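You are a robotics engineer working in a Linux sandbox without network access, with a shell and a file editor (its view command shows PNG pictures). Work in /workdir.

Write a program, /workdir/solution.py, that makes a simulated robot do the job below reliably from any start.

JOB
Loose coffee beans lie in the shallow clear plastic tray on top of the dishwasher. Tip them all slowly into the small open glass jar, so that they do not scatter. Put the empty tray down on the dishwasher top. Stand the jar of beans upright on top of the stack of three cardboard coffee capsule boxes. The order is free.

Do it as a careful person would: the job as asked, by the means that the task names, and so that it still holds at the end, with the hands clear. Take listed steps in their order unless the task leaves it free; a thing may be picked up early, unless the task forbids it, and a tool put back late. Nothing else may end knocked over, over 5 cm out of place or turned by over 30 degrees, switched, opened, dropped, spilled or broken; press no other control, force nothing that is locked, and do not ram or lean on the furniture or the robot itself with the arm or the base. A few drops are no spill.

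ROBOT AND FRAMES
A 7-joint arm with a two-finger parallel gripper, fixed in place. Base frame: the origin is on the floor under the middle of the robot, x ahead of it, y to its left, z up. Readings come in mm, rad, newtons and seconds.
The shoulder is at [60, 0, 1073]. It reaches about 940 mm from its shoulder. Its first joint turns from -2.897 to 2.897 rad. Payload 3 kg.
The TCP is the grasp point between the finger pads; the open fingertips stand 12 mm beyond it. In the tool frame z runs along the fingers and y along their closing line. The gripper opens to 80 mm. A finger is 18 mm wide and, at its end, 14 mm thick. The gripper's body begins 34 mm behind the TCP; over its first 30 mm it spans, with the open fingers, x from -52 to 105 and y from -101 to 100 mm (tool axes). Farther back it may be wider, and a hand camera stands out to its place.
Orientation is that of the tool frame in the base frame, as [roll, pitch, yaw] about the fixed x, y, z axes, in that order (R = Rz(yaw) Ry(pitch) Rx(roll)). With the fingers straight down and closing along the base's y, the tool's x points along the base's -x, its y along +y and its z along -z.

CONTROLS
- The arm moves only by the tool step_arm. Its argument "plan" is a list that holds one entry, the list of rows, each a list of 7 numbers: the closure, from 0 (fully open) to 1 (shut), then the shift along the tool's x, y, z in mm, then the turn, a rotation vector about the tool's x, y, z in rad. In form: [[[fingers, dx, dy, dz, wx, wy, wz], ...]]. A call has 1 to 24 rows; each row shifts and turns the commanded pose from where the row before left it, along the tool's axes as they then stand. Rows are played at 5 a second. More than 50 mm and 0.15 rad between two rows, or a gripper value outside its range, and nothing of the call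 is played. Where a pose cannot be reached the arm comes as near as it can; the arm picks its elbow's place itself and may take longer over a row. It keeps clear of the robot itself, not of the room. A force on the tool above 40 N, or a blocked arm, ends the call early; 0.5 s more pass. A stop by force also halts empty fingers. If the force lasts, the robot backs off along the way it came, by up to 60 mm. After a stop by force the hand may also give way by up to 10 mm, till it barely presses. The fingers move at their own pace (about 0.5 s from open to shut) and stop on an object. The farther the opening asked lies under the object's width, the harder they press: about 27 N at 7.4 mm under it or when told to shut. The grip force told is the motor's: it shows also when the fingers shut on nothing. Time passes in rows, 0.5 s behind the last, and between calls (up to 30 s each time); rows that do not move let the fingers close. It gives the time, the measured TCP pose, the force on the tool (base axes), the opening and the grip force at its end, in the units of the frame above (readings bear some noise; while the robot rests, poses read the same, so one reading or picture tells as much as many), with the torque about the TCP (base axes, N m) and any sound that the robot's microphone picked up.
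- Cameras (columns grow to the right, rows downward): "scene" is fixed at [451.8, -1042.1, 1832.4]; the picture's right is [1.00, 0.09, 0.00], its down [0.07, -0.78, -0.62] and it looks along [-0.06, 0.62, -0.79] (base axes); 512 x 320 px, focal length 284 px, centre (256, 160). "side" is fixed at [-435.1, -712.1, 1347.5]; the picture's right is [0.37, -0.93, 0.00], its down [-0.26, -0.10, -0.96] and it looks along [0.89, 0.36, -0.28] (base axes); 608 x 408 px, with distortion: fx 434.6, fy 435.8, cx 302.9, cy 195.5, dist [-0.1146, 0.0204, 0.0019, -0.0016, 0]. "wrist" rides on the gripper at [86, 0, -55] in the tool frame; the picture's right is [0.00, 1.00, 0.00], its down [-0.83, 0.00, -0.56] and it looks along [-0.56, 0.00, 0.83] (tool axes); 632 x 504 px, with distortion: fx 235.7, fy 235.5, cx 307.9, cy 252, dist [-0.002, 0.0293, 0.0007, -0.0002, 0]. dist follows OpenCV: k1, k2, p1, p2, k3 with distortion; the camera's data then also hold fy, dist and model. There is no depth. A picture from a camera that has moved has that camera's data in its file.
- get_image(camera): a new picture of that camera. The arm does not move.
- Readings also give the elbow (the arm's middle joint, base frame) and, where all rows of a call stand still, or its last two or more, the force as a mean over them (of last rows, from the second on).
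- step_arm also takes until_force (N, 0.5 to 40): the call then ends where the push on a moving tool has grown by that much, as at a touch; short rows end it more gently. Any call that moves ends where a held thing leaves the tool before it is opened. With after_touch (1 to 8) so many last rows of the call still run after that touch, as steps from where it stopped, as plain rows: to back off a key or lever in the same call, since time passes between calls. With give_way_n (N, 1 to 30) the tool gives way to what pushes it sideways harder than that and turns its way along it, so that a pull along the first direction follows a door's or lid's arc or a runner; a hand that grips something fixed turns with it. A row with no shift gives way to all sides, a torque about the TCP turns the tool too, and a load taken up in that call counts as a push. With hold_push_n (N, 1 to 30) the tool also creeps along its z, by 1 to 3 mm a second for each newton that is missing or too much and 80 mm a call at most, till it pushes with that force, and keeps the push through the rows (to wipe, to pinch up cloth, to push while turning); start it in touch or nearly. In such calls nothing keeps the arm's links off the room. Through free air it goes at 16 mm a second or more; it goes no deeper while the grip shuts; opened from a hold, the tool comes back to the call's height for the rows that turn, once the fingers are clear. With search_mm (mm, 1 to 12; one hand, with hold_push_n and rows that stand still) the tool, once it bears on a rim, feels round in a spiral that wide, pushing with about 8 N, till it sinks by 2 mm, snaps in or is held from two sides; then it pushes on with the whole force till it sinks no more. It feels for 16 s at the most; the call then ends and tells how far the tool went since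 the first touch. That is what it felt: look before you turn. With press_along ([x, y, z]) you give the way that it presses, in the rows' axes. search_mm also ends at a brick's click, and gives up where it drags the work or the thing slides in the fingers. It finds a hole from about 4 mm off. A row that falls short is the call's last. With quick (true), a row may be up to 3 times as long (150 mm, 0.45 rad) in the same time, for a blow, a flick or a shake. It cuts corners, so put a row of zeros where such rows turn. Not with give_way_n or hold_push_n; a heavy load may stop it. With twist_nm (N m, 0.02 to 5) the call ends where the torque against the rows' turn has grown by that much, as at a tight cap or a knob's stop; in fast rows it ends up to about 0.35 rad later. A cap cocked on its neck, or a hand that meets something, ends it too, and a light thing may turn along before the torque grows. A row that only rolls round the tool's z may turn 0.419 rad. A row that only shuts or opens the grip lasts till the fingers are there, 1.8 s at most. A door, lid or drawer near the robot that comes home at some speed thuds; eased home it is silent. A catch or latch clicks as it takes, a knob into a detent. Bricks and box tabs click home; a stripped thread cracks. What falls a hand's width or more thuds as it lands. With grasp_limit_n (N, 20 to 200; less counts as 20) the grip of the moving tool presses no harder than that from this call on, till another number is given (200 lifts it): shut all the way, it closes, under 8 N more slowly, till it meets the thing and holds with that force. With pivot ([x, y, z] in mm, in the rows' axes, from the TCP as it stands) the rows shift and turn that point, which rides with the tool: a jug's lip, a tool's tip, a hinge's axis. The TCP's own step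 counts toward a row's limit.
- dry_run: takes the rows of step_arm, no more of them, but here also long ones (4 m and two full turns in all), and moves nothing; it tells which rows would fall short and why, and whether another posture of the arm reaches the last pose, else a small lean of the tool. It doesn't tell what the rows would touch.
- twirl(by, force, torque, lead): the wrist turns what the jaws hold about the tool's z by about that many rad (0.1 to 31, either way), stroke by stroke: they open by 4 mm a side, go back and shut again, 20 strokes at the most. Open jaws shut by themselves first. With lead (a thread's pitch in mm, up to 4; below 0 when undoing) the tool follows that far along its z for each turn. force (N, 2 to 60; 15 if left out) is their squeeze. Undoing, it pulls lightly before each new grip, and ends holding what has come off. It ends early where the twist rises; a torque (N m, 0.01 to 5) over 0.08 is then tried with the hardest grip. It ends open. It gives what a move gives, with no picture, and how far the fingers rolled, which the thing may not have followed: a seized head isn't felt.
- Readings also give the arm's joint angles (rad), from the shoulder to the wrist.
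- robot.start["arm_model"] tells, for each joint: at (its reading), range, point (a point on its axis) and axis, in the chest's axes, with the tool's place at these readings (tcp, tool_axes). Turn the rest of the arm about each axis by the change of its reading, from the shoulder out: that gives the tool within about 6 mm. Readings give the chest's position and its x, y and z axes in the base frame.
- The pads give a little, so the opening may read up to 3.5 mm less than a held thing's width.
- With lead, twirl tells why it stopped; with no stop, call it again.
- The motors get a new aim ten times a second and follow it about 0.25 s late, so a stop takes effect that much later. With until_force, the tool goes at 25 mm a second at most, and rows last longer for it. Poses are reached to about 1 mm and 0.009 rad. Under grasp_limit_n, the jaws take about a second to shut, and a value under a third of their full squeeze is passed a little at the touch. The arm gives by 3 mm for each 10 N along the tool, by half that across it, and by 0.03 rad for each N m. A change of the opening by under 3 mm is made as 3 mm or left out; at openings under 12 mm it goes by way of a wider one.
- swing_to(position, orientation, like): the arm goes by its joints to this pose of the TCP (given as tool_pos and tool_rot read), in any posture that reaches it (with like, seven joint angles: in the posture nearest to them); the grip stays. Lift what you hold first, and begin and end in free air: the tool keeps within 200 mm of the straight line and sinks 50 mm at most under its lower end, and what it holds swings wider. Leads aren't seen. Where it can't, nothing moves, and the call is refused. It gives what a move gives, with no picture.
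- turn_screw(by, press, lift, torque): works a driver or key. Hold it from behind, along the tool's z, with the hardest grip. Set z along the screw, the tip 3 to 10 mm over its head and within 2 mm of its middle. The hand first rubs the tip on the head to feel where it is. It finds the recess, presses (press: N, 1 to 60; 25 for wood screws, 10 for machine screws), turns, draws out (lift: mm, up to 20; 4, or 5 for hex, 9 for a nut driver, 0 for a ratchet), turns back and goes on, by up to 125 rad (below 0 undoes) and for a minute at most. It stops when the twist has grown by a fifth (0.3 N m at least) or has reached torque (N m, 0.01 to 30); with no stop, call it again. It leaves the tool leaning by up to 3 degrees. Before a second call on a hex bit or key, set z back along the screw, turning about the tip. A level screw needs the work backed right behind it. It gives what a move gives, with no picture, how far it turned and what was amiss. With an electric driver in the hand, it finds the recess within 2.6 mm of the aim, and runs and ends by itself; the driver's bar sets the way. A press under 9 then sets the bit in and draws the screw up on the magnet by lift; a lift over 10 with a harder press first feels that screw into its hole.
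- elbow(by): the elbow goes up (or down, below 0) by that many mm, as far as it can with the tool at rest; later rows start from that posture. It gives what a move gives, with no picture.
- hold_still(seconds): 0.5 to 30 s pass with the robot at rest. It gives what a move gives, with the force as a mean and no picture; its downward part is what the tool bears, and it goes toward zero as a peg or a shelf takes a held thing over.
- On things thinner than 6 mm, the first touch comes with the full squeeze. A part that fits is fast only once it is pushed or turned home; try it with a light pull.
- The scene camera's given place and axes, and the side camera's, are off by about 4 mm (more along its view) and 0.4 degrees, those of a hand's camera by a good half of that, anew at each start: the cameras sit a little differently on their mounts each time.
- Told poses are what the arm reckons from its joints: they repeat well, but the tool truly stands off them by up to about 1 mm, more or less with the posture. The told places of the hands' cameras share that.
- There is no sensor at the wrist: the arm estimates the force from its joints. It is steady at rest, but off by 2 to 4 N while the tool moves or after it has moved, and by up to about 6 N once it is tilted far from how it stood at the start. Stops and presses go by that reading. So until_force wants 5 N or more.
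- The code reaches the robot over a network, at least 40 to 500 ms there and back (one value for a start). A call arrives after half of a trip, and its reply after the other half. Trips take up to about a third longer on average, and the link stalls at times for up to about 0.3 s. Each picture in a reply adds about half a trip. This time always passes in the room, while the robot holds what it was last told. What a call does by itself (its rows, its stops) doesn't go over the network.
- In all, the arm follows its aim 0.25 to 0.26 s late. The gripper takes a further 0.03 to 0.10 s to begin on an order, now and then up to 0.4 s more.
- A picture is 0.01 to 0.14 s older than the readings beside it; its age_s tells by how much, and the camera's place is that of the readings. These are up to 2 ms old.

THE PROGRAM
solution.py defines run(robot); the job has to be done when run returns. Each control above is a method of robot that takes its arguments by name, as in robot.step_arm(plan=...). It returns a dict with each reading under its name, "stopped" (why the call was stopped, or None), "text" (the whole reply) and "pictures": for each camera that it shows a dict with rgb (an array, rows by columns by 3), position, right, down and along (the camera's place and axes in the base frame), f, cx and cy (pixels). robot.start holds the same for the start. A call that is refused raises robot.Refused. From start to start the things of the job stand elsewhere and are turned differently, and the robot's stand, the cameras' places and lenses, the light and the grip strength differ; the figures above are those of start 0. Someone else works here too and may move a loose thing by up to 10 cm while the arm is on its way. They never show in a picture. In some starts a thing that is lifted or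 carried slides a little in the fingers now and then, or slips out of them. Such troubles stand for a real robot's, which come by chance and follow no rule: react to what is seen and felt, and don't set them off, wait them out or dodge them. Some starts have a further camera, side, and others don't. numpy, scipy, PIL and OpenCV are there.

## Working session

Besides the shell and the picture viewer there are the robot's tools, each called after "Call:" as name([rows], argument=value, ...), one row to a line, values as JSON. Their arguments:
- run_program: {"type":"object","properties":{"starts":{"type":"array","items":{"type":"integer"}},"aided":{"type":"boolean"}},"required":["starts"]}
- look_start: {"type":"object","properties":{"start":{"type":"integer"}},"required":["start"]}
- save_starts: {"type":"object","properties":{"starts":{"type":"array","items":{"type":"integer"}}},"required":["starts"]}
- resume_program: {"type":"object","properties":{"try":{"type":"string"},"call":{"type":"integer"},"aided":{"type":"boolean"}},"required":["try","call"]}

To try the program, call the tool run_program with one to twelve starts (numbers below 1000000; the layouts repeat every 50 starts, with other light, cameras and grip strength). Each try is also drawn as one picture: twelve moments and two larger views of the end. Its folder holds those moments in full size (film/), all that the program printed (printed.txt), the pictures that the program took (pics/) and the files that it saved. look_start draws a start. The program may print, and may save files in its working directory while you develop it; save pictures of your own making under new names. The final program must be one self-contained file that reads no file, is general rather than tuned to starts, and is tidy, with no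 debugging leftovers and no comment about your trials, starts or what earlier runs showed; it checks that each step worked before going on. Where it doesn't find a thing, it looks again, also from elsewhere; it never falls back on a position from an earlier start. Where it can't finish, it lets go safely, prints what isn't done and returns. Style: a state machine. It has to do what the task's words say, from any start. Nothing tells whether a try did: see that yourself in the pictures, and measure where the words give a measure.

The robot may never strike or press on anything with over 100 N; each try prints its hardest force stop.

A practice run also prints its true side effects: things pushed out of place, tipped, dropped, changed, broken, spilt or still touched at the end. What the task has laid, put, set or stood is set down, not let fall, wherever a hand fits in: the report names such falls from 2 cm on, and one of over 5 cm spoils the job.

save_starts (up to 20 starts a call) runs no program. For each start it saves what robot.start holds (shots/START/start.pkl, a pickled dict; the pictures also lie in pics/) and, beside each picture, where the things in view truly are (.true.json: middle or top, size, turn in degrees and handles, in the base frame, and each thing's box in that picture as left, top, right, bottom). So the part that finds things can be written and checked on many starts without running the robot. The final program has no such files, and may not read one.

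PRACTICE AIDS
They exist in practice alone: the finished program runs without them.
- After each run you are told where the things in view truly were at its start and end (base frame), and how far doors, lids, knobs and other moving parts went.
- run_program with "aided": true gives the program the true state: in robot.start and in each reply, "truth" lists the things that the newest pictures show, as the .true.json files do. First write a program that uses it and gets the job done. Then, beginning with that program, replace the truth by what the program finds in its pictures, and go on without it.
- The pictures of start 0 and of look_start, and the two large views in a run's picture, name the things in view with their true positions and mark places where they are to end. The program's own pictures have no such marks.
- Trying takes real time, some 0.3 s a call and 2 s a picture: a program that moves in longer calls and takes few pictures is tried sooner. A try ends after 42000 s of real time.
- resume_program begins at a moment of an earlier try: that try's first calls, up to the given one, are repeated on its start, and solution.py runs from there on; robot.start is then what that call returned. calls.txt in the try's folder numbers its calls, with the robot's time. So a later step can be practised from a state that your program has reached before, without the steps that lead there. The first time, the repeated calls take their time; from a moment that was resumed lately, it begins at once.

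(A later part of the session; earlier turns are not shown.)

```bash
cd /workdir && cat src/a_head.py src/b_kin.py src/c_arm.py
```

```text
"""Tip the coffee beans from the tray into the jar, put the tray down, stand the jar on the box stack.

Lengths are in mm and angles in rad, in the base frame unless a name says otherwise.
A pose is a 4 x 4 matrix. The job itself is the state machine in class Job.
"""
from dataclasses import dataclass

import cv2
import numpy as np
from scipy import ndimage
from scipy.spatial.transform import Rotation

DEG = np.pi / 180
UP = np.array([0.0, 0.0, 1.0])

# The things of the job.
TOP_Z = 850.0                       # height of the dishwasher top
TOP_WIDTH = 600.0
SINK_EDGE = 440.0                   # the counter goes on level this far to the left of the top's middle
TRAY_H = 61.0
TRAY_RIM = (80.0, 44.5, 24.0)       # half length, half width, corner radius
TRAY_FLOOR = (68.0, 33.0, 14.0)
TRAY_TAPER = 7 * DEG
JAR_H, JAR_R, JAR_MOUTH_R = 70.0, 30.0, 26.0
BOX_DEPTH, BOX_WIDTH, STACK_H = 125.0, 94.0, 267.0

EYE = np.array([86.0, 0.0, -55.0])  # the hand camera's place in the tool frame
TIPS = np.array([0.0, 0.0, 12.0])   # the place between the fingertips in the tool frame


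# ---------------------------------------------------------------- geometry

def turn(axis, angle):
    """Pose that turns about an axis through the origin."""
    if isinstance(axis, str):
        axis = np.eye(3)["xyz".index(axis)]
    pose = np.eye(4)
    pose[:3, :3] = cv2.Rodrigues(np.asarray(axis, float) * angle)[0]
    return pose


def shift(x, y=None, z=None):
    pose = np.eye(4)
    pose[:3, 3] = x if y is None else (x, y, z)
    return pose


def inverse(pose):
    return np.linalg.inv(pose)


def apply(pose, points):
    return np.asarray(points, float) @ pose[:3, :3].T + pose[:3, 3]


def flat(x, y, yaw=0.0, z=TOP_Z):
    """Pose of a thing that stands upright at x, y."""
    return shift(x, y, z) @ turn("z", yaw)


# A fallen jar's frame lies on the top under its middle, with x toward its mouth. This is the jar in that frame.
LYING = shift(-JAR_H / 2, 0, JAR_R) @ turn("y", 90 * DEG)


def heading(pose):
    return np.arctan2(pose[1, 0], pose[0, 0])


def wrap(angle):
    return (angle + np.pi) % (2 * np.pi) - np.pi


def hand(yaw, pitch=0.0, roll=0.0):
    """Tool turn with the camera side toward yaw and the fingers leaning that way by pitch."""
    return turn("z", yaw) @ turn("x", roll) @ turn("y", -pitch) @ np.diag([1.0, -1.0, -1.0, 1.0])


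def rotvec(pose):
    return Rotation.from_matrix(pose[..., :3, :3]).as_rotvec()


def apart(a, b):
    """Distance and angle between two poses."""
    return np.linalg.norm(a[:3, 3] - b[:3, 3]), np.linalg.norm(rotvec(inverse(a) @ b))


def between(a, b, step, swing):
    """Poses on the straight way from a (left out) to b, at most step mm and swing rad apart."""
    w = rotvec(inverse(a) @ b)
    d = b[:3, 3] - a[:3, 3]
    n = max(1, int(np.ceil(max(np.linalg.norm(d) / step, np.linalg.norm(w) / swing))))
    return [shift(d * k / n) @ a @ turn(w, k / n) for k in range(1, n + 1)]


def outline(shape, z, spacing=4.0):
    """Points and outward normals of a rounded rectangle (half length, half width, radius)."""
    a, b, r = shape
    points, normals = [], []
    for quarter, (sx, sy) in enumerate(((1, 1), (-1, 1), (-1, -1), (1, -1))):
        centre = np.array([sx * (a - r), sy * (b - r)])
        n = max(2, int(round(r * np.pi / 2 / spacing)))
        for t in (quarter + (np.arange(n) + 0.5) / n) * np.pi / 2:
            normals.append([np.cos(t), np.sin(t)])
            points.append(centre + r * np.array(normals[-1]))
        t = (quarter + 1) * np.pi / 2
        out, along = np.array([np.cos(t), np.sin(t)]), np.array([-np.sin(t), np.cos(t)])
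        length = 2 * ((a if quarter % 2 == 0 else b) - r)
        n = int(round(length / spacing))
        for k in range(n):
            normals.append(out)
            points.append(centre + r * out + along * length * (k + 0.5) / n)
    n = len(points)
    return np.c_[points, np.full(n, z)], np.c_[normals, np.zeros(n)]


def circle(radius, z, spacing=3.0):
    return outline((radius, radius, radius), z, spacing)


# ---------------------------------------------------------------- the arm's model and the room

class Kinematics:
    """Forward and inverse kinematics for many postures at once."""

    def __init__(self, start):
        model = start["arm_model"]
        chest = shift(start["chest position"])
        chest[:3, :3] = np.array(start["chest axes"]).T
        self.at = np.array(model["at"])
        self.low, self.high = np.array(model["range"]).T
        self.points = apply(chest, model["point"])
        self.axes = np.array(model["axis"]) @ chest[:3, :3].T
        self.axes /= np.linalg.norm(self.axes, axis=1, keepdims=True)
        self.tcp = apply(chest, model["tcp"])
        self.tool = Rotation.from_matrix(chest[:3, :3] @ np.array(model["tool_axes"]).T).as_matrix()
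        self.cross = np.array([np.cross(np.eye(3), axis) for axis in self.axes])
        self.shoulder = self.points[0]

    def forward(self, q):
        """Tool poses, joint places and joint axes of the postures q."""
        n = len(q)
        rot, move = np.tile(np.eye(3), (n, 1, 1)), np.zeros((n, 3))
        places, axes = np.empty((n, 7, 3)), np.empty((n, 7, 3))
        for j, k in enumerate(self.cross):
            places[:, j], axes[:, j] = rot @ self.points[j] + move, rot @ self.axes[j]
            angle = (q[:, j] - self.at[j])[:, None, None]
            rot = rot @ (np.eye(3) + np.sin(angle) * k + (1 - np.cos(angle)) * (k @ k))
            move = places[:, j] - rot @ self.points[j]
        poses = np.tile(np.eye(4), (n, 1, 1))
        poses[:, :3, :3], poses[:, :3, 3] = rot @ self.tool, rot @ self.tcp + move
        return poses, places, axes

    def solve(self, goals, q, rounds, relax=True):
        """Postures near q that reach the goals; also how far each misses, and its joint places.

        With relax, the elbow moves upright and the joints away from their stops.
        """
        middle, half = (self.low + self.high) / 2, (self.high - self.low) / 2
        scale = 300.0
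        for k in range(rounds + 1):
            poses, places, axes = self.forward(q)
            spin = goals[:, :3, :3] @ poses[:, :3, :3].transpose(0, 2, 1)
            error = np.c_[(goals[:, :3, 3] - poses[:, :3, 3]) / scale, rotvec(spin)]
            miss = np.linalg.norm(error, axis=1)
            if k == rounds:
                return q, miss * scale, places
            error *= np.minimum(1, 0.5 / (miss + 1e-9))[:, None]
            lever = np.cross(axes, poses[:, None, :3, 3] - places) / scale
            jac_t = np.concatenate([lever, axes], axis=2)
            jac = jac_t.transpose(0, 2, 1)
            ease = -0.4 * ((q - middle) / half) ** 7
            ease[:, 2] -= 0.1 * q[:, 2]
            if k == rounds - 1 or not relax:
                ease[:] = 0
            rest = error[..., None] - jac @ ease[..., None]
            q = q + ease + (jac_t @ np.linalg.solve(jac @ jac_t + 1e-3 * np.eye(6), rest))[..., 0]
            q = np.clip(q, self.low, self.high)

    def seed(self, goals):
        """An elbow-up posture that faces each goal, to start solving from."""
        wrist = goals[:, :3, 3] - 150 * goals[:, :3, 2] - self.shoulder
        q = np.tile([0.0, 0.0, 0.0, 1.9, 0.0, 1.2, 0.0], (len(goals), 1))
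        q[:, 0] = np.arctan2(wrist[:, 1], wrist[:, 0])
        spin = self.forward(q)[0][:, :3, :3].transpose(0, 2, 1) @ goals[:, :3, :3]
        roll = np.arctan2(spin[:, 1, 0] - spin[:, 0, 1], spin[:, 0, 0] + spin[:, 1, 1])
        middle = (self.low[6] + self.high[6]) / 2
        q[:, 6] = middle + wrap(roll - middle)
        return np.clip(q, self.low, self.high)

    def slack(self, q):
        """How far (rad) each posture is from a joint's stop or from a stretched elbow."""
        return np.minimum(np.minimum(q - self.low, self.high - q).min(axis=1), q[:, 3] - 0.55)


# Balls (x, y, z, radius) that cover the hand, its camera and the flange, in the tool frame.
HAND_BALLS = np.array(
    [[0, y, z, 30] for y in (-76, -38, 0, 38, 76) for z in (-62, -82)]
    + [[-30, y, -62, 25] for y in (-72, 72)]
    + [[90, 0, -62, 26], [60, 0, -92, 22], [0, 0, -130, 48], [0, 0, -180, 52], [0, 0, -235, 52]], float)
OPEN_HAND_BALLS = np.r_[HAND_BALLS, [[0, y, z, 15] for y in (-50, 50) for z in (0, -25)]]
PINCH_BALLS = np.r_[HAND_BALLS - [0, 0, 0, 8], [[0, y, -12, 5] for y in (-24, -12, 12, 24)]]
TRAY_BALLS = np.array([[x, y, z, 20] for x in (-62, -21, 21, 62) for y in (-27, 27) for z in (18, 45)], float)
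JAR_BALLS = np.array([[0, 0, 25, 32], [0, 0, 45, 32]], float)
FALLEN_BALLS = np.c_[apply(LYING, JAR_BALLS[:, :3]), JAR_BALLS[:, 3]]

# Blocks (depth from, to, left from, to, height from, to) in the frame of the dishwasher top,
# whose origin is the middle of its front edge.
FURNITURE = np.array([
    [0, 640, -300, 1500, -900, 0],        # dishwasher and sink counter
    [280, 580, -70, 62, 0, 258],          # coffee machine
    [238, 290, -52, 64, 0, 35],           # its drip tray
    [255, 290, -35, 45, 215, 262],        # its lever
    [275, 455, -285, -105, 0, 270],       # kettle
    [262, 345, -150, -70, 0, 250],        # its handle
    [603, 700, -1500, 1500, -900, 1500],  # wall with its picture and sockets
    [350, 600, 720, 810, 0, 300],         # tap
], float)
STACK_SPOT = np.array([523.0, 223.0, STACK_H])


def block_gap(balls, blocks):
    """Least gap between each set of balls (n, m, 4) and the blocks (pose, half size)."""
    gap = np.full(len(balls), np.inf)
    for pose, half in blocks:
        out = np.abs(apply(inverse(pose), balls[..., :3])) - half
        reach = np.linalg.norm(np.maximum(out, 0), axis=-1) + np.minimum(out.max(axis=-1), 0)
        gap = np.minimum(gap, (reach - balls[..., 3]).min(axis=1))
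    return gap


def tray_block(tray):
    return tray @ shift(0, 0, TRAY_H / 2), np.array([TRAY_RIM[0], TRAY_RIM[1], TRAY_H / 2])


def jar_block(jar):
    return jar @ shift(0, 0, JAR_H / 2), np.array([JAR_R - 2, JAR_R - 2, JAR_H / 2])


def fallen_block(fallen):
    return jar_block(fallen @ LYING)


def stack_block(stack):
    return stack @ shift(0, 0, -STACK_H / 2), np.array([BOX_DEPTH, BOX_WIDTH, STACK_H]) / 2


def carried(poses, balls):
    """Balls that ride with each of the poses, in the base frame."""
    centres = balls[:, :3] @ poses[:, :3, :3].transpose(0, 2, 1) + poses[:, None, :3, 3]
    return np.concatenate([centres, np.tile(balls[:, 3:], (len(poses), 1, 1))], axis=2)


class Room:
    """Where the furniture stands, and how well the arm can move between it."""

    def __init__(self, kinematics, top):
        self.kin = kinematics
        self.top = top
        self.stack = top @ shift(STACK_SPOT)
        low, high = FURNITURE[:, 0::2], FURNITURE[:, 1::2]
        self.counter, *self.appliances = [(top @ shift((a + b) / 2), (b - a) / 2) for a, b in zip(low, high)]

    def spot(self, depth, left, yaw=0.0):
        return self.top @ shift(depth, left, 0) @ turn("z", yaw)

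    def inside(self, pose, left=TOP_WIDTH / 2):
        """How far the pose lies within the front and right edges of the dishwasher top, and the given left edge."""
        depth, side, _ = apply(inverse(self.top), pose[:3, 3])
        return min(depth, TOP_WIDTH / 2 + side, left - side)

    def ease(self, paths, q=None, things=(), balls=HAND_BALLS, joints=True):
        """Follow tool paths (n, m, 4, 4) from the posture q, or from a fresh one.

        Gives each path's least margin (0: at a limit or in touch, 1: ample) and its postures.
        With joints, their stops count too, and so does a straight wrist, where they run wild.
        """
        paths = np.asarray(paths)
        blocks = [self.counter, *self.appliances, stack_block(self.stack), *things]
        q = self.kin.seed(paths[:, 0]) if q is None else np.broadcast_to(q, (len(paths), 7))
        share = np.linspace(0, 1, 6)[None, :, None]
        margins, postures = [], []
        for k, poses in enumerate(paths.transpose(1, 0, 2, 3)):
            q, miss, places = self.kin.solve(poses, q, 6 if k else 25)
            forearm = places[:, None, 3] * (1 - share) + places[:, None, 4] * share
            forearm = np.concatenate([forearm, np.full((len(q), 6, 1), 68.0)], axis=2)
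            hand_balls = carried(poses, balls)
            gap = block_gap(np.concatenate([hand_balls, forearm], axis=1), blocks)
            own = np.linalg.norm(hand_balls[..., :2] - self.kin.shoulder[:2], axis=2) - hand_balls[..., 3]
            margins += [gap / 25, (own.min(axis=1) - 120) / 40, 3 - miss]
            if joints:
                margins += [self.kin.slack(q) / 0.25, 0.55 + 1.8 * q[:, 5]]
            postures.append(q)
        return np.min(margins, axis=0), np.stack(postures, axis=1)

    def load_ease(self, paths, balls, things=()):
        """Least margin of a carried thing along its own paths (n, m, 4, 4)."""
        paths = np.asarray(paths)
        gap = block_gap(carried(paths.reshape(-1, 4, 4), balls), [*self.appliances, *things])
        return gap.reshape(len(paths), -1).min(axis=1) / 15


# ---------------------------------------------------------------- moving and looking

class Stuck(Exception):
    """A step could not be carried out."""


class Arm:
    """Moves the tool through poses given in the base frame and keeps the latest readings."""

    def __init__(self, robot):
        self.robot = robot
        self.closure = 0.0
        self.take(robot.start)
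        self.camera_offset = camera_offset(robot.start["pictures"]["wrist"], self.pose)

    def take(self, reply):
        self.reply = reply
        self.pose = shift(reply["tool_pos"])
        self.pose[:3, :3] = Rotation.from_euler("xyz", reply["tool_rot"]).as_matrix()
        self.joints = np.array(reply["joint angles"])
        self.gap = reply["finger_gap"]
        return reply

    def rows(self, poses):
        rows, last = [], self.pose
        for pose in poses:
            step = inverse(last) @ pose
            rows.append([float(v) for v in (self.closure, *step[:3, 3], *rotvec(step))])
            last = pose
        return rows

    def play(self, poses, **options):
        """Go through the poses, one a row. True if the tool got to the last one."""
        poses = list(poses)
        while poses:
            part = between(self.pose, poses.pop(0), 48, 0.145)
            room = 24 - len(part)
            part, poses = part + poses[:room], poses[room:]
            self.take(self.robot.step_arm(plan=[self.rows(part)], **options))
            distance, angle = apart(self.pose, part[-1])
            if self.reply["stopped"] or distance > 6 or angle > 0.05:
                return False
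        return True

    def holds(self):
        """Whether the fingers have stopped on something wider than the opening asked for."""
        return 1.2 < self.gap - 80 * (1 - self.closure) < 17

    def in_touch(self):
        """Whether the last move ended against something."""
        return bool(self.reply["stopped"]) or np.linalg.norm(self.reply["contact_force"]) > 11

    def reaches(self, poses):
        """Whether the arm can follow the poses from its present posture."""
        return "would fall short" not in self.robot.dry_run(plan=[self.rows(poses)])

    def line(self, goal, step=35.0, swing=0.12, **options):
        return self.play(between(self.pose, goal, step, swing), **options)

    def swing(self, pose, posture):
        """Go to the pose by the joints, ending in about that posture. True if the tool got there."""
        angles = Rotation.from_matrix(pose[:3, :3]).as_euler("xyz").tolist()
        self.take(self.robot.swing_to(position=pose[:3, 3].tolist(), orientation=angles, like=posture.tolist()))
        return not self.in_touch()

    def open_to(self, gap, **options):
        self.closure = float(np.clip(1 - gap / 80, 0, 1))
        self.take(self.robot.step_arm(plan=[self.rows([self.pose] * 3)], **options))

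    def look(self):
        """A picture from the hand camera, with the hand itself blanked out."""
        data = self.robot.get_image(camera="wrist")["pictures"]["wrist"]
        picture = Picture(data, self.pose[:3, :3] @ self.camera_offset)
        picture.hide_hand(self.pose, self.gap)
        return picture

    def look_round(self):
        """Pictures from the fixed cameras."""
        return [Picture(self.robot.get_image(camera=name)["pictures"][name])
                for name in self.robot.start["pictures"] if name != "wrist"]
```

```bash
cd /workdir && cat src/d_plan.py && cat t_route.py
```

```text
# ---------------------------------------------------------------- planning

AMPLE = 1.4             # a margin beyond this is no better
LOW, HIGH = 22.0, 88.0  # carrying heights: just off the top, and over the jar
OVER_STACK = 40.0       # the jar's foot passes this far over the stack
HOVER = 65.0            # the hand looks from this far over a grip
FULL_TILT = 124 * DEG


def pinch(side):
    """The tool's pose in the tray's frame: on a long wall, with the camera over the pouring (+x) end."""
    return shift(-25, side * 40.0, TRAY_H - 12) @ hand(0, 30 * DEG, -side * TRAY_TAPER)


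def clasp(pitch):
    """The tool's pose in the jar's frame: as deep over the jar as the palm allows."""
    ahead = 3 + 4.6 * pitch
    height = JAR_H - (32 + ahead - JAR_MOUTH_R * np.sin(pitch)) / np.cos(pitch)
    return shift(0, 0, height) @ hand(0, pitch) @ shift(0, 0, -ahead)


def lip(side):
    """The outer tip of the pouring corner, across from the pinched wall, in the tray's frame."""
    a, b, r = TRAY_RIM
    return np.array([a - r + r * np.sqrt(0.5), -side * (b - r + r * np.sqrt(0.5)), TRAY_H])


def tipped(jar, way, side, tilt):
    """The tray's pose when tipped by tilt toward the heading way, its lip drawing up to the jar's mouth."""
    near = np.clip((tilt / DEG - 10) / 60, 0, 1)
    height = np.interp(tilt / DEG, (0, 45, 75), (LOW + TRAY_H, JAR_H + 16, JAR_H + 3))
    return (flat(*jar[:2, 3], way, jar[2, 3]) @ shift(-62 + 54 * near, 0, height)
            @ turn("y", tilt) @ turn("z", side * 45 * DEG) @ shift(-lip(side)))


def glide(start, end, spin, z, via=None, count=10):
    """Upright poses at height z from over start to over end, turning by spin, bent through via."""
    a, b = start[:2, 3], end[:2, 3]
    pull = (a + b) / 2 if via is None else 2 * via[:2, 3] - (a + b) / 2
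    return [flat(*((1 - t) ** 2 * a + 2 * t * (1 - t) * pull + t * t * b), heading(start) + spin * t, z)
            for t in np.linspace(0, 1, count)]


def spins(start, end):
    """The turns about the vertical that lead from start to end."""
    short = wrap(heading(end) - heading(start))
    return [s for s in (short, short - np.sign(short) * 2 * np.pi) if abs(s) < 4.6]


def smooth(poses, step, swing):
    return [p for a, b in zip(poses, poses[1:]) for p in between(a, b, step, swing)]


def tray_ways(room, start, end, jar):
    """Ways to carry the tray level from start to end: (poses, margin, cost), the clear ones only."""
    vias = [None] + [room.spot(u, v) for u in (60, 150) for v in (-60, 60)] + [room.spot(190, 150)]
    ways, costs = [], []
    for spin in spins(start, end):
        for via in vias:
            for height in (LOW, HIGH):
                way = glide(start, end, spin, TOP_Z + height, via, 12)
                length = np.linalg.norm(np.diff([p[:2, 3] for p in way], axis=0), axis=1).sum()
                ways.append([start] + way + [end])
                costs.append(0.3 * (height == HIGH) + 0.04 * abs(spin) + length / 3000)
    ways = np.array(ways)
    margin = room.load_ease(ways[:, 2:-2], TRAY_BALLS, [jar_block(jar), stack_block(room.stack)])
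    depth = apply(inverse(room.top), ways[:, :, :3, 3])[..., 0].min(axis=1)
    costs = np.array(costs) + np.clip(50 - depth, 0, 60) / 100
    return [(w, m, c) for w, m, c in zip(ways, margin, costs) if m > 0.4]


def ranked(room, plans, things, q=None):
    """The plans that the arm can follow, best first. Without the posture q, they begin over the thing."""
    plans = [p for p in plans if p["margin"] > 0.2]
    if not plans:
        return []
    for plan in plans:
        over = shift(0, 0, HOVER * (q is None)) @ plan["start"]
        plan["path"] = np.concatenate([[over], plan["carry"], *plan.get("tilts", ())]) @ plan["grip"]
    for plan, margin, postures in zip(plans, *room.ease([p["path"] for p in plans], q, things)):
        plan["margin"] = min(plan["margin"], margin)
        plan["worth"] = min(plan["margin"], AMPLE) - 2 * max(0, 0.6 - plan["margin"]) - plan["cost"]
        plan["posture"] = postures[0]
    return sorted((p for p in plans if p["margin"] > 0.2), key=lambda p: -p["worth"])


def alike(plan, other):
    """Whether two plans begin and end with much the same poses of the tool."""
    return all(np.dot(apart(plan["path"][k], other["path"][k]), (1, 100)) < 35 for k in (0, -1))


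def pour_plans(room, jar, tray):
    """Ranked plans to take the tray, bring it to the jar and tip it."""
    ways = heading(room.top) + np.arange(-180, 180, 10) * DEG
    block = [jar_block(jar)]
    plans = []
    for side in (1, -1):
        grip = pinch(side)
        pours = np.array([[tipped(jar, way, side, t) for t in np.linspace(0, FULL_TILT, 7)] for way in ways])
        margin = np.minimum(room.ease(pours @ grip, things=block)[0],
                            room.load_ease(pours, TRAY_BALLS, [stack_block(room.stack)]))
        for start in (tray, tray @ turn("z", np.pi)):
            if room.ease([[shift(0, 0, HOVER) @ start @ grip, start @ grip]], things=block)[0][0] < 0.2:
                continue
            for k in np.argsort(-margin)[:7]:
                if margin[k] > 0.2:
                    plans += [dict(start=start, side=side, grip=grip, way=ways[k], carry=carry, tilts=[pours[k, 1:]],
                                   margin=min(clear + 0.5, margin[k] + 0.3), cost=cost)
                              for carry, clear, cost in tray_ways(room, start, pours[k, 0], jar)]
    return ranked(room, plans, block)


def jar_ways(room, start, end):
    """Ways to carry the jar upright from start to end: (poses, cost). It stays low for as long as it can."""
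    ways = []
    for spin in spins(start, end):
        cost = 0.12 * abs(spin)
        if end[2, 3] > TOP_Z + HIGH:
            for foot, extra in ((room.spot(230, 185), 0.0), (room.spot(150, 150), 0.15), (start, 0.3)):
                low = glide(start, foot, 0.0, TOP_Z + LOW, count=6)
                high = glide(low[-1], end, 0.0, end[2, 3] + OVER_STACK, count=5)
                way = [start, *low, *np.linspace(low[-1], high[0], 5)[1:-1], *high, end]
                for turning in ((1, 6), (7, 13)):
                    shares = np.interp(range(len(way)), turning, (0, 1))
                    ways.append(([pose @ turn("z", spin * t) for pose, t in zip(way, shares)], cost + extra))
        else:
            for via in (None, room.spot(60, 0), room.spot(160, 0), room.spot(160, 120)):
                for height in (LOW, HIGH):
                    ways.append(([start, *glide(start, end, spin, TOP_Z + height, via), end],
                                 cost + 0.3 * (height == HIGH) + 0.1 * (via is not None)))
    return ways


def jar_plans(room, jar, goal, things):
    """Ranked plans to take the jar and stand it at goal, on the dishwasher or on the stack."""
    yaws = np.arange(0, 360, 15) * DEG
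    starts, ends = (np.array([flat(*place[:2, 3], yaw, place[2, 3]) for yaw in yaws]) for place in (jar, goal))
    plans = []
    for pitch in np.array([0, 5, 10, 18, 25, 32]) * DEG:
        grip = clasp(pitch)
        first, last = (room.ease(np.stack([shift(0, 0, over) @ places @ grip, places @ grip], axis=1),
                                 None, things, OPEN_HAND_BALLS)[0]
                       for places, over in ((starts, HOVER), (ends, OVER_STACK)))
        margins = np.minimum(first[:, None], last)
        worth = np.minimum(margins, 1.0) - 0.12 * np.abs(wrap(yaws[:, None] - yaws))
        for i, j in zip(*np.unravel_index(np.argsort(-worth, axis=None)[:48], worth.shape)):
            if margins[i, j] > 0.2:
                plans += [dict(start=starts[i], grip=grip, carry=np.array(carry), margin=margins[i, j],
                               cost=cost + 2.0 * pitch) for carry, cost in jar_ways(room, starts[i], ends[j])]
    if plans:
        clear = room.load_ease([p["carry"][1:-1] for p in plans], JAR_BALLS, [*things, stack_block(room.stack)])
        for plan, free in zip(plans, clear):
            plan["margin"] = min(plan["margin"], free + 0.8 * (free > 0.4))
    return ranked(room, plans, things)


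def raised(tilt):
    """A fallen jar's turn about its middle that lifts its mouth by tilt."""
    return shift(0, 0, JAR_R) @ turn("y", -tilt) @ shift(0, 0, -JAR_R)


def fallen_plans(room, fallen, things):
    """Ranked plans to stand a fallen jar up, then those that only lay it where there is room for that."""
    rests = np.array([room.spot(110, v, yaw * DEG) for v in (190, 100, 0, -100) for yaw in range(0, 360, 30)])
    spill = fallen @ shift(JAR_H, 0, 0), np.array([35, 35, 30])
    rests = rests[block_gap(carried(rests, FALLEN_BALLS), [*things, spill]) > 15]
    side_grip = LYING @ shift(0, 0, 40) @ hand(0, 65 * DEG) @ shift(0, 0, -5)
    standing = np.array([shift(0, 0, z) @ raised(t * DEG) for z, t in ((LOW, 45), (LOW, 68), (LOW, 90), (5, 90))])
    ease = room.ease(rests[:, None] @ np.concatenate([[np.eye(4)], standing]) @ side_grip, None, things)[0]
    rests = rests[np.argsort(-ease)[:10]]
    top_grips = [shift(0, 0, JAR_R) @ hand(yaw * DEG, pitch * DEG) @ shift(0, 0, -3 - 0.3 * pitch)
                 for yaw in (0, 180) for pitch in (0, 20)]
    end_grips = [shift(0, 0, JAR_R) @ hand(yaw * DEG, pitch * DEG) @ shift(0, 0, -23)
                 for yaw in (90, -90) for pitch in (-20, 0, 20, 35)]
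    found = []
    for grips, ending in (([side_grip], standing), (top_grips, [np.eye(4)]), (end_grips, [np.eye(4)])):
        plans = []
        for rest in rests:
            for way, cost in jar_ways(room, fallen, rest):
                carry = np.array([*way[:2], *(way[1:-1] @ raised(20 * DEG)), *(rest @ ending)])
                clear = room.load_ease([carry[3:-1]], FALLEN_BALLS, things)[0]
                plans += [dict(start=fallen, grip=grip, carry=carry, margin=clear + 1.5, cost=cost) for grip in grips]
        found += ranked(room, plans, things)
    return found


def tray_rests(room, here, grip, jar, q):
    """Ranked plans to carry the held tray from here to a free place, out of the jar's way to the stack."""
    block = [jar_block(jar)]
    lane = np.array(glide(jar, room.spot(230, 185), 0.0, TOP_Z, count=6))
    rests = np.array([room.spot(u, v, yaw * DEG) for u in (105, 130) for v in (-170, -100, -30, 50, 180)
                      for yaw in range(0, 360, 30)])
    reach = room.ease(np.stack([rests @ grip, shift(0, 0, HOVER) @ rests @ grip], axis=1), None, block)[0]
    plans = []
    for rest in rests[reach > 0.5]:
        gaps = block_gap(carried(lane, JAR_BALLS), [tray_block(rest)])
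        if gaps[0] > 30 and room.load_ease([[rest]], TRAY_BALLS)[0] > 1.5:
            crowding = np.clip(100 - gaps[0], 0, 70) / 100 + np.clip(60 - gaps.min(), 0, 60) / 100
            plans += [dict(start=here, grip=grip, carry=carry, margin=clear, cost=cost + crowding)
                      for carry, clear, cost in tray_ways(room, here, rest, jar)]
    return ranked(room, sorted(plans, key=lambda p: p["cost"])[:300], block, q)


def pouring_spots(room, tray):
    """Places on the dishwasher top where the jar may stand for the pouring."""
    spots = np.array([room.spot(u, v) for u in (75, 110, 150) for v in (215, 170, 120, 60)])
    return spots[block_gap(carried(spots, JAR_BALLS), [tray_block(tray)]) > 45]
from lib import *
import sys
class FakeArm:
    pass
def job_at(s,tray,jar):
    st,T=shot(s); j=Job.__new__(Job); j.kin=Kinematics(st); j.room=Room(j.kin,truetop(T)); j.arm=FakeArm()
    j.arm.joints=np.array(st['joint angles']); j.arm.pose=toolpose(st); j.places={TRAY:tray,JAR:jar}; j.ruled_out=[]
    j.arm.look=lambda:None
    def travel(goal,posture): j.route(goal,posture); j.arm.pose=goal; j.arm.joints=posture
    j.travel=travel; return j
if __name__=='__main__':
    j=job_at(41,flat(396,-359,61*DEG),flat(326,-529))
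    print('jar',apply(inverse(j.room.top),j.places[JAR][:3,3]),'tray',apply(inverse(j.room.top),j.places[TRAY][:3,3]))
    j.view(j.places[TRAY],240); j.view(j.places[JAR],240)
    P=jar_plans(j.room,j.places[JAR],j.room.stack@shift(-18,0,0),[tray_block(j.places[TRAY])]); print(len(P))
    for p in P[:6]:
        goal=shift(0,0,HOVER)@p['start']@p['grip']
        m=j.room.ease([[goal]],p['posture'],j.obstacles(),OPEN_HAND_BALLS,joints=False)[0][0]
        try: j.route(goal,p['posture']); ok='ok'
        except Stuck: ok='STUCK'
        print('%.2f %.2f pitch %.0f goal margin %.2f'%(p['margin'],p['worth'],np.arccos(-p['grip'][2,2])/DEG,m),ok,np.round(p['posture'],2),'from',np.round(j.arm.joints,2))
```

```bash
cd /workdir && cat src/f_job.py
```

```text
# ---------------------------------------------------------------- the job

@dataclass(eq=False)
class Kind:
    """What sets the tray and the jar apart in handling."""
    name: str
    lines: list         # how it shows from afar
    edges: list         # how it shows from close by
    balls: np.ndarray
    block: object
    floor: tuple        # half length and width of the patch where beans may lie
    opening: float      # of the fingers on their way to it
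    squeeze: float      # the opening asked for to hold it
    spin: float         # how far its heading may be off
    sag: float          # how far it may tilt over the pads
    swings: np.ndarray  # how it may turn between them


TRAY = Kind("tray", TRAY_LINES, TRAY_EDGES, TRAY_BALLS, tray_block, (68, 33), 40.0, 2.0,
            8 * DEG, 6 * DEG, np.arange(-15, 16, 3) * DEG)
JAR = Kind("jar", JAR_LINES, JAR_EDGES, JAR_BALLS, jar_block, (20, 20), 80.0, 55.0,
           0.0, 0.0, np.zeros(1))
FALLEN = Kind("fallen jar", FALLEN_LINES, FALLEN_EDGES, FALLEN_BALLS, fallen_block, (20, 20), 80.0, 55.0,
              12 * DEG, 0.0, np.arange(-15, 16, 5) * DEG)

SETBACKS = 14
POURS = 3
SWEEPS = 4
TWIST = 0.45    # how far a joint may stand off its planned angle
SURVEY_SPOTS = ((150, 130), (130, -120), (240, 200), (90, 0), (220, -60))
SWEEP_SPOTS = ((320, 220), (200, 230), (90, 300), (90, 140), (130, 0), (110, -150))
# Steps of the tipping: up to which tilt, degrees a row, and the least score that the jar must then show with.
TILT_STEPS = ((25, 3.0, 0.52), (50, 3.0, None), (70, 3.0, 0.5), (84, 1.5, 0.35), (96, 0.7, None),
              (104, 0.7, None), (110, 0.7, None), (116, 0.7, None), (124, 1.0, None))


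class Job:
    """The state machine. Each state is a method that returns the next state, or None at the end."""

    def __init__(self, robot):
        self.arm = Arm(robot)
        self.kin = Kinematics(robot.start)
        self.room = None
        self.stack_seen = False
        self.places = {}        # where the tray and the jar are known to stand
        self.hints = {}         # where to look for them first
        self.has_beans = {}
        self.strays = []        # beans seen outside the tray and the jar
        self.pours = 0
        self.sweeps = 0
        self.jar_moves = 0
        self.jar_raised = False
        self.stacked = False
        self.plan = None
        self.ruled_out = []     # plans that the arm could not follow
        self.load = None        # the kind of thing in the fingers
        self.grip = None        # the tool's pose in that thing's frame
        self.trail = []         # the poses that it has been carried through

    def run(self):
        state, setbacks = self.decide, 0
        while state:
            try:
                state = state()
            except (Stuck, self.arm.robot.Refused) as trouble:
                print(f"{state.__name__}: {trouble}")
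                setbacks += 1
                self.let_go()
                state = self.decide if setbacks < SETBACKS and not self.load else None
        if self.has_beans.get(TRAY, True) or not self.has_beans.get(JAR) or self.strays:
            print("not done: the beans are not all in the jar")
        if self.load:
            print(f"not done: the {self.load.name} is not put down")
        if not self.stacked:
            print("not done: the jar is not on the stack")

    # ---- states

    def decide(self):
        if self.room is None:
            return self.find_room
        if self.jar_raised:
            return self.inspect
        if len(self.places) < 2:
            return self.survey
        if FALLEN in self.places:
            return self.plan_righting
        emptied = not self.has_beans[TRAY] and (self.has_beans[JAR] or self.pours)
        if not emptied and self.pours < POURS:
            return self.plan_pouring
        return self.plan_stacking if self.stack_seen else self.find_stack

    def find_room(self):
        top, score = find_top([self.arm.look(), *self.arm.look_round()])
        if score < 4:
            self.arm.line(turn("z", -0.3) @ self.arm.pose)
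            raise Stuck("the dishwasher is not in sight")
        self.room = Room(self.kin, top)
        top, score = fit_top([self.view(self.room.spot(150, 0), 500)], top)
        self.room = Room(self.kin, top) if score > 0.35 else None
        if self.room is None:
            raise Stuck("the edges of the dishwasher top are not where they seemed")
        return self.decide

    def find_stack(self):
        for offset in ((-110, 0, 0), (-170, -60, 0), (-80, 60, 0)):
            picture = self.view(self.room.stack @ shift(offset), 260)
            chart = Chart(self.room.stack, (-200, 160, -180, 180), 3.0)
            score, stack = locate([picture], BOX_LINES, chart, np.arange(-44, 45, 4) * DEG)[0]
            if score > 0.4:
                self.room.stack, self.stack_seen = stack, True
                return self.decide
        raise Stuck("the stack of boxes is not in sight")

    def survey(self):
        self.places, pictures = {}, []
        for kind in (TRAY, JAR):
            self.confirm(kind, [self.hints[kind]] if kind in self.hints else [])
        chart = Chart(self.room.top, (-80, 460, -380, 380), 2.0)
        for spot in SURVEY_SPOTS:
            if len(self.places) == 2:
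                break
            pictures = pictures[-1:] + [self.view(self.room.spot(*spot), 370)]
            for kind, yaws in ((TRAY, np.arange(0, 180, 4) * DEG), (JAR, np.zeros(1))):
                if kind not in self.places and len(pictures) == 2:
                    self.confirm(kind, [pose for _, pose in locate(pictures, kind.lines, chart, yaws, 5)])
        if TRAY not in self.places:
            raise Stuck("the tray is not found")
        return self.decide if JAR in self.places else self.find_fallen_jar

    def find_fallen_jar(self):
        pictures = [self.view(self.room.spot(*spot), 370) for spot in SURVEY_SPOTS[:3]]
        chart = Chart(self.room.top, (-20, 460, -330, 470), 2.0)
        for _, pose in locate(pictures, FALLEN.lines, chart, np.arange(0, 180, 15) * DEG, 8):
            if not self.has_room(FALLEN, pose):
                continue
            pose, score = refit(self.view(pose, 240), FALLEN.edges, pose, 14, 90 * DEG)
            if score > 0.6:
                self.places[FALLEN] = pose
                pictures = [self.view(pose @ shift(x, 0, 0), 175) for x in (-35, 0, 35)]
                fits = [climb(lambda poses: np.mean([agreement(p, FALLEN.edges, poses) for p in pictures], axis=0),
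                              pose @ turn("z", flip), (8, 8, 0, 0, 0, 10 * DEG), 7, 3) for flip in (0, np.pi)]
                self.places[FALLEN] = max(fits, key=lambda fit: fit[1])[0]
                return self.decide
        raise Stuck("the jar is not found")

    def plan_righting(self):
        plans = self.untried(fallen_plans(self.room, self.places[FALLEN], self.obstacles(but=FALLEN)))
        if not plans:
            self.ruled_out = []
            raise Stuck("there is no way to take the fallen jar")
        self.plan = plans[0]
        return self.right_jar

    def right_jar(self):
        self.pick_up(FALLEN)
        self.carry(self.plan["carry"][1:-1])
        self.set_down(self.plan["carry"][-1])
        return self.decide

    def plan_pouring(self):
        tray, jar = self.places[TRAY], self.places[JAR]
        here = self.untried(pour_plans(self.room, jar, tray))
        if (not here or here[0]["margin"] < 0.75) and self.jar_moves < 3:
            spots = pouring_spots(self.room, tray)
            options = [(self.untried(pour_plans(self.room, spot, tray)), spot) for spot in spots]
            for worth, spot in sorted(((p[0]["worth"], s) for p, s in options if p), key=lambda o: -o[0]):
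                if here and worth < here[0]["worth"] + 0.2:
                    break
                moves = self.untried(jar_plans(self.room, jar, spot, [tray_block(tray)]))
                if moves:
                    self.plan = moves[0]
                    return self.move_jar
        if not here:
            self.ruled_out = []
            raise Stuck("there is no way to pour from here")
        self.plan = here[0]
        return self.fetch_tray

    def move_jar(self):
        self.pick_up(JAR)
        self.carry(self.plan["carry"][1:-1])
        self.set_down(self.plan["carry"][-1])
        self.jar_moves += 1
        return self.decide

    def fetch_tray(self):
        self.pick_up(TRAY)
        self.carry(self.plan["carry"][1:])
        return self.pour

    def pour(self):
        way, side, last = self.plan["way"], self.plan["side"], 0.0
        for tilt, rate, least in TILT_STEPS:
            tilts = np.linspace(last, tilt, int(np.ceil((tilt - last) / rate)) + 1)[1:] * DEG
            picture = self.advance([tipped(self.places[JAR], way, side, t) for t in tilts])
            last = tilt
            if least:
                jar, score = refit(picture, JAR.edges, self.places[JAR], 10, least=0.2)
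                if score < least:
                    raise Stuck("the jar is not before the tray's corner")
                if apart(jar, self.places[JAR])[0] > 5 and score > 0.55:
                    self.places[JAR] = self.hints[JAR] = jar
        self.pours += 1
        return self.put_tray_down

    def put_tray_down(self):
        way, side, jar = self.plan["way"], self.plan["side"], self.places[JAR]
        self.advance([tipped(jar, way, side, t) for t in np.linspace(FULL_TILT, 0, 25)[1:]])
        plans = tray_rests(self.room, self.trail[-1], self.grip, jar, self.arm.joints)
        rest = next((plan for plan in plans[:20] if self.arm.reaches(plan["path"])), None)
        if rest is None:
            raise Stuck("there is no free place for the tray within reach")
        self.carry(rest["carry"][1:-1])
        self.set_down(rest["carry"][-1])
        return self.survey

    def plan_stacking(self):
        goal = self.room.stack @ shift(-18, 0, 0)
        plans = self.untried(jar_plans(self.room, self.places[JAR], goal, [tray_block(self.places[TRAY])]))
        if not plans:
            self.ruled_out = []
            raise Stuck("there is no way to bring the jar to the stack")
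        self.plan = plans[0]
        return self.stack_jar

    def stack_jar(self):
        self.pick_up(JAR)
        self.carry(self.plan["carry"][1:-1])
        self.jar_raised = True
        self.set_down(self.plan["carry"][-1])
        return self.inspect

    def inspect(self):
        self.places = {kind: self.hints[kind] for kind in (TRAY, JAR)}
        for offset in ((-150, 0, 0), (-110, 60, 0)):
            picture = self.view(self.room.stack @ shift(offset), 260)
            self.places[JAR], score = refit(picture, JAR.edges, self.room.stack, 36)
            if score > 0.5:
                self.stacked = True
                return self.find_strays
        self.stacked = self.jar_raised = self.stack_seen = False
        raise Stuck("the jar does not stand on the stack")

    def find_strays(self):
        self.sweeps += 1
        pictures = [self.view(self.room.spot(*spot), 260) for spot in SWEEP_SPOTS]
        self.strays = stray_beans(pictures, self.room, self.obstacles())
        return self.fetch_strays if self.strays and self.sweeps < SWEEPS else None

    def fetch_strays(self):
        following = None
        for bean in self.strays:
            if self.pinch_bean(bean):
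                self.drop_bean()
                following = self.inspect
        return following

    def untried(self, plans):
        return [plan for plan in plans if not any(alike(plan, other) for other in self.ruled_out)]

    # ---- moving the empty hand

    def obstacles(self, but=None):
        return [kind.block(pose) for kind, pose in self.places.items() if kind is not but]

    def clearance(self, path):
        return self.room.ease([path], self.arm.joints, self.obstacles(), OPEN_HAND_BALLS, joints=False)[0][0]

    def route(self, goal, posture):
        """Poses and postures that lead the empty hand toward the goal, over the things that are in the way."""
        arm, best = self.arm, None
        for height in (0, 180, 260, 350, 430):
            first, last = (shift(0, 0, max(0, TOP_Z + height - p[2, 3])) @ p for p in (arm.pose, goal))
            a = self.kin.solve(first[None], arm.joints[None], 20, relax=False)[0][0]
            b = self.kin.solve(last[None], posture[None], 20)[0][0]
            postures = np.linspace(a, b, int(np.abs(b - a).max() / 0.12) + 2)
            poses = self.kin.forward(postures)[0]
            margin = self.clearance(smooth([arm.pose, *poses, goal], 40, 0.13))
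            if best is None or margin > best[0] + 0.1:
                best = margin, poses, postures
            if margin > 0.8:
                break
        if best[0] < min(0.15, self.clearance([arm.pose]) - 0.1):
            raise Stuck("there is no clear way for the hand")
        return best[1:]

    def travel(self, goal, posture):
        """Bring the empty hand to the goal. If the arm falls short or ends up twisted, go again by its joints."""
        arm = self.arm
        path = smooth([arm.pose, *self.route(goal, posture)[0], goal], 40, 0.13)
        arrived = arm.play(path)
        if arm.in_touch():
            k = int(np.argmin([np.dot(apart(pose, arm.pose), (1, 100)) for pose in path]))
            arm.play(path[max(0, k - 3):k][::-1])
            raise Stuck("the hand met something on its way")
        if not arrived or np.abs(arm.joints - posture).max() > TWIST:
            poses, postures = self.route(goal, posture)
            stages = list(zip(poses, postures))[:0:-4][::-1]
            arm.line(poses[0])
            if arm.in_touch() or not (all(arm.swing(*stage) for stage in stages) and arm.line(goal)):
                raise Stuck("the arm did not get to its goal")

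    def approach(self, place, point, pitches, rise=0.0, balls=OPEN_HAND_BALLS):
        """Travel to rise over the handiest pose that has this point of the tool at the place, and give that pose.

        Gives None where the hand has no room.
        """
        yaws, pitches = (grid.ravel() * DEG for grid in np.meshgrid(np.arange(0, 360, 15), pitches))
        poses = np.array([shift(place) @ hand(yaw, pitch) @ shift(-point) for yaw, pitch in zip(yaws, pitches)])
        paths = np.stack([shift(0, 0, height) @ poses for height in sorted({rise, 0.0}, reverse=True)], axis=1)
        margin, q = self.room.ease(paths, None, self.obstacles(), balls)
        effort = 0.1 * np.abs(q[:, 0] - self.arm.joints).sum(axis=1) + 1.5 * pitches
        k = np.argmax(np.where(margin > 0.6, np.minimum(margin, AMPLE) - effort, -np.inf))
        if margin[k] <= 0.6:
            return None
        self.travel(paths[k, 0], q[k, 0])
        return poses[k]

    def view(self, place, distance):
        """A picture of the place from above; from farther up where the hand has no room."""
        for height in (distance, distance + 70, distance + 150):
            if self.approach(place[:3, 3] + height * UP, EYE, (20, 35)) is not None:
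                return self.arm.look()
        raise Stuck("there is no room for the hand to look from")

    def has_room(self, kind, pose):
        """Whether a thing could be at the pose, on the dishwasher top or on the counter beside it."""
        gap = block_gap(carried(pose[None], kind.balls), self.room.appliances + self.obstacles())[0]
        return self.room.inside(pose, SINK_EDGE) > 0 and pose[2, 3] < TOP_Z + 1 and gap > -25

    def confirm(self, kind, candidates):
        """Look closely at the likely places of a thing till it is seen at one, and note whether it holds beans."""
        for pose in candidates:
            if not self.has_room(kind, pose):
                continue
            picture = self.view(pose, 240)
            pose, score = refit(picture, kind.edges, pose, 10, kind.spin)
            if score > 0.58:
                self.places[kind] = self.hints[kind] = pose
                self.has_beans[kind] = len(beans_on(picture, pose, *kind.floor)) > 0
                return

    # ---- handling

    def pick_up(self, kind):
        arm, pose, grip = self.arm, self.plan["start"], self.plan["grip"]
        arm.closure = 1 - kind.opening / 80
        self.travel(shift(0, 0, HOVER) @ pose @ grip, self.plan["posture"])
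        for look in range(5):
            seen, score = refit(arm.look(), kind.edges, pose, 12, kind.spin)
            moved, pose = apart(seen, pose)[0], seen
            if score < 0.53 or look == 4:
                raise Stuck(f"the {kind.name} is no longer where it was")
            if look and moved < 2:
                break
            arm.line(shift(0, 0, HOVER) @ pose @ grip)
        self.places[kind] = self.hints[kind] = pose
        if not arm.reaches(self.plan["path"]):
            self.ruled_out.append(self.plan)
            raise Stuck(f"the arm cannot carry the {kind.name} that way")
        if not arm.line(pose @ grip, step=13, until_force=12):
            self.ruled_out.append(self.plan)
            raise Stuck(f"the hand met something on its way down to the {kind.name}")
        seen, score = refit(arm.look(), kind.edges, pose, 8, kind.spin / 2)
        if score < 0.42 or apart(seen, pose)[0] > 5:
            raise Stuck(f"the {kind.name} moved under the hand")
        arm.open_to(kind.squeeze)
        if not arm.holds():
            raise Stuck(f"the fingers missed the {kind.name}")
        self.load, self.grip, self.trail = kind, grip, [pose]
        del self.places[kind]
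        self.advance(between(pose, shift(0, 0, LOW) @ pose, 8, 1))

    def carry(self, poses):
        poses = smooth([self.trail[-1], *poses], 20, 0.08)
        for part in np.array_split(np.array(poses), 1 + len(poses) // 10):
            self.advance(part)

    def advance(self, poses):
        """Move the held thing through the poses, then check that it is still held as it was."""
        arm, kind = self.arm, self.load
        arrived = arm.play([pose @ self.grip for pose in poses])
        here = arm.pose @ inverse(self.grip)
        self.trail += list(poses[:1 + np.argmin([np.dot(apart(p, here), (1, 100)) for p in poses])])
        picture = self.check_grip()
        slide, swing = apart(self.grip, self.plan["grip"])
        if (slide > 8 or swing > 6 * DEG + kind.sag * 1.5) and self.trail[-1][2, 3] < TOP_Z + 200:
            raise Stuck(f"the {kind.name} slid in the fingers")
        if not arrived:
            self.ruled_out.append(self.plan)
            raise Stuck(f"the arm was stopped while carrying the {kind.name}")
        return picture

    def check_grip(self):
        """See how the held thing sits in the fingers now."""
        arm, kind = self.arm, self.load
        if not arm.holds():
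            self.load = None
            raise Stuck(f"the {kind.name} slipped out of the fingers")
        picture = arm.look()
        if kind is not FALLEN:
            self.grip = inverse(fit_held(picture, kind, arm.pose, self.grip)[0]) @ arm.pose
        return picture

    def set_down(self, pose):
        """Lower the held thing until it stands at the pose, open the fingers and lift them off."""
        arm, kind = self.arm, self.load
        on_stack = pose[2, 3] > TOP_Z + HIGH
        for _ in range(5):
            goal = pose @ self.grip
            near = shift(0, 0, np.clip(arm.pose[2, 3] - goal[2, 3], 0, 6)) @ goal
            below = shift(0, 0, -14 if on_stack else -5) @ goal
            untouched = arm.play(between(arm.pose, near, 5, 0.03) + between(near, below, 2, 1), until_force=6)
            if untouched and on_stack:
                raise Stuck(f"nothing bears the {kind.name}")
            self.check_grip()
            height = (arm.pose @ inverse(self.grip))[2, 3] - pose[2, 3]
            if height < 4:
                break
        if height > 12:
            raise Stuck(f"the {kind.name} does not come down")
        self.load = None
        self.release(kind.opening)
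        if kind is FALLEN and pose[2, 2] < 0.5:
            kind, pose = JAR, pose @ LYING
        seen, score = refit(arm.look(), kind.edges, pose, 12, kind.spin)
        self.hints[kind] = seen
        if score < 0.53:
            raise Stuck(f"the {kind.name} does not stand where it was put")
        self.places[kind] = seen

    def release(self, opening):
        self.arm.open_to(max(opening, self.arm.gap))
        self.arm.line(shift(0, 0, HOVER) @ self.arm.pose, step=15)

    def pinch_bean(self, bean):
        """Take a bean with the fingertips, lightly. True if it has left the top."""
        arm = self.arm
        arm.closure = 0.75
        pose = self.approach(np.r_[bean[:2], TOP_Z], TIPS, (0,), HOVER, PINCH_BALLS)
        beans = [] if pose is None else beans_on(arm.look(), flat(*bean[:2]), 12, 12)
        if len(beans) == 0:
            return False
        pose[:2, 3] = min(beans, key=lambda other: np.linalg.norm(other - bean))[:2]
        if arm.line(shift(0, 0, 12) @ pose, step=13, until_force=12):
            arm.line(shift(0, 0, -3) @ pose, step=1.5, until_force=6)
            arm.line(shift(0, 0, 0.7) @ arm.pose)
            arm.open_to(4)
        arm.line(shift(0, 0, HOVER) @ pose, step=15)
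        return len(beans_on(arm.look(), flat(*pose[:2, 3]), 5, 5)) == 0

    def drop_bean(self):
        """Let the held bean go just over the jar's mouth."""
        arm, jar = self.arm, self.places[JAR]
        pose = self.approach(jar[:3, 3] + (JAR_H + 7) * UP, TIPS, (0, 15, 30), HOVER / 2, PINCH_BALLS)
        seen, score = refit(arm.look(), JAR.edges, jar, 10)
        if pose is None or score < 0.45:
            raise Stuck("the bean cannot be brought to the jar")
        arm.line(shift(seen[:3, 3] - jar[:3, 3]) @ pose, step=8)
        self.release(20)

    def let_go(self):
        """After a setback: take what is held back to a free place, set it down and clear the hand."""
        for _ in range(3):
            try:
                if self.load:
                    way = [self.arm.pose @ inverse(self.grip), *self.trail[::-1]]
                    way = way[:1 + next((k for k, pose in enumerate(way) if self.can_rest(pose)), len(way))]
                    self.arm.play([pose @ self.grip for pose in smooth(way, 20, 0.07)])
                    self.trail, self.jar_raised = self.trail[:len(self.trail) + 1 - len(way)], False
                    self.set_down(flat(*way[-1][:2, 3], heading(way[-1])))
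                elif self.arm.pose[2, 3] < TOP_Z + 100:
                    self.release(40)
                break
            except (Stuck, self.arm.robot.Refused) as trouble:
                print(f"let_go: {trouble}")
        self.places = {}

    def can_rest(self, pose):
        rest = flat(*pose[:2, 3], heading(pose))
        return (pose[2, 2] > np.cos(12 * DEG) and pose[2, 3] < TOP_Z + HIGH + 10 and self.room.inside(rest) > 45
                and self.room.load_ease([[rest]], self.load.balls, self.obstacles())[0] > 0.6)


def run(robot):
    Job(robot).run()
```

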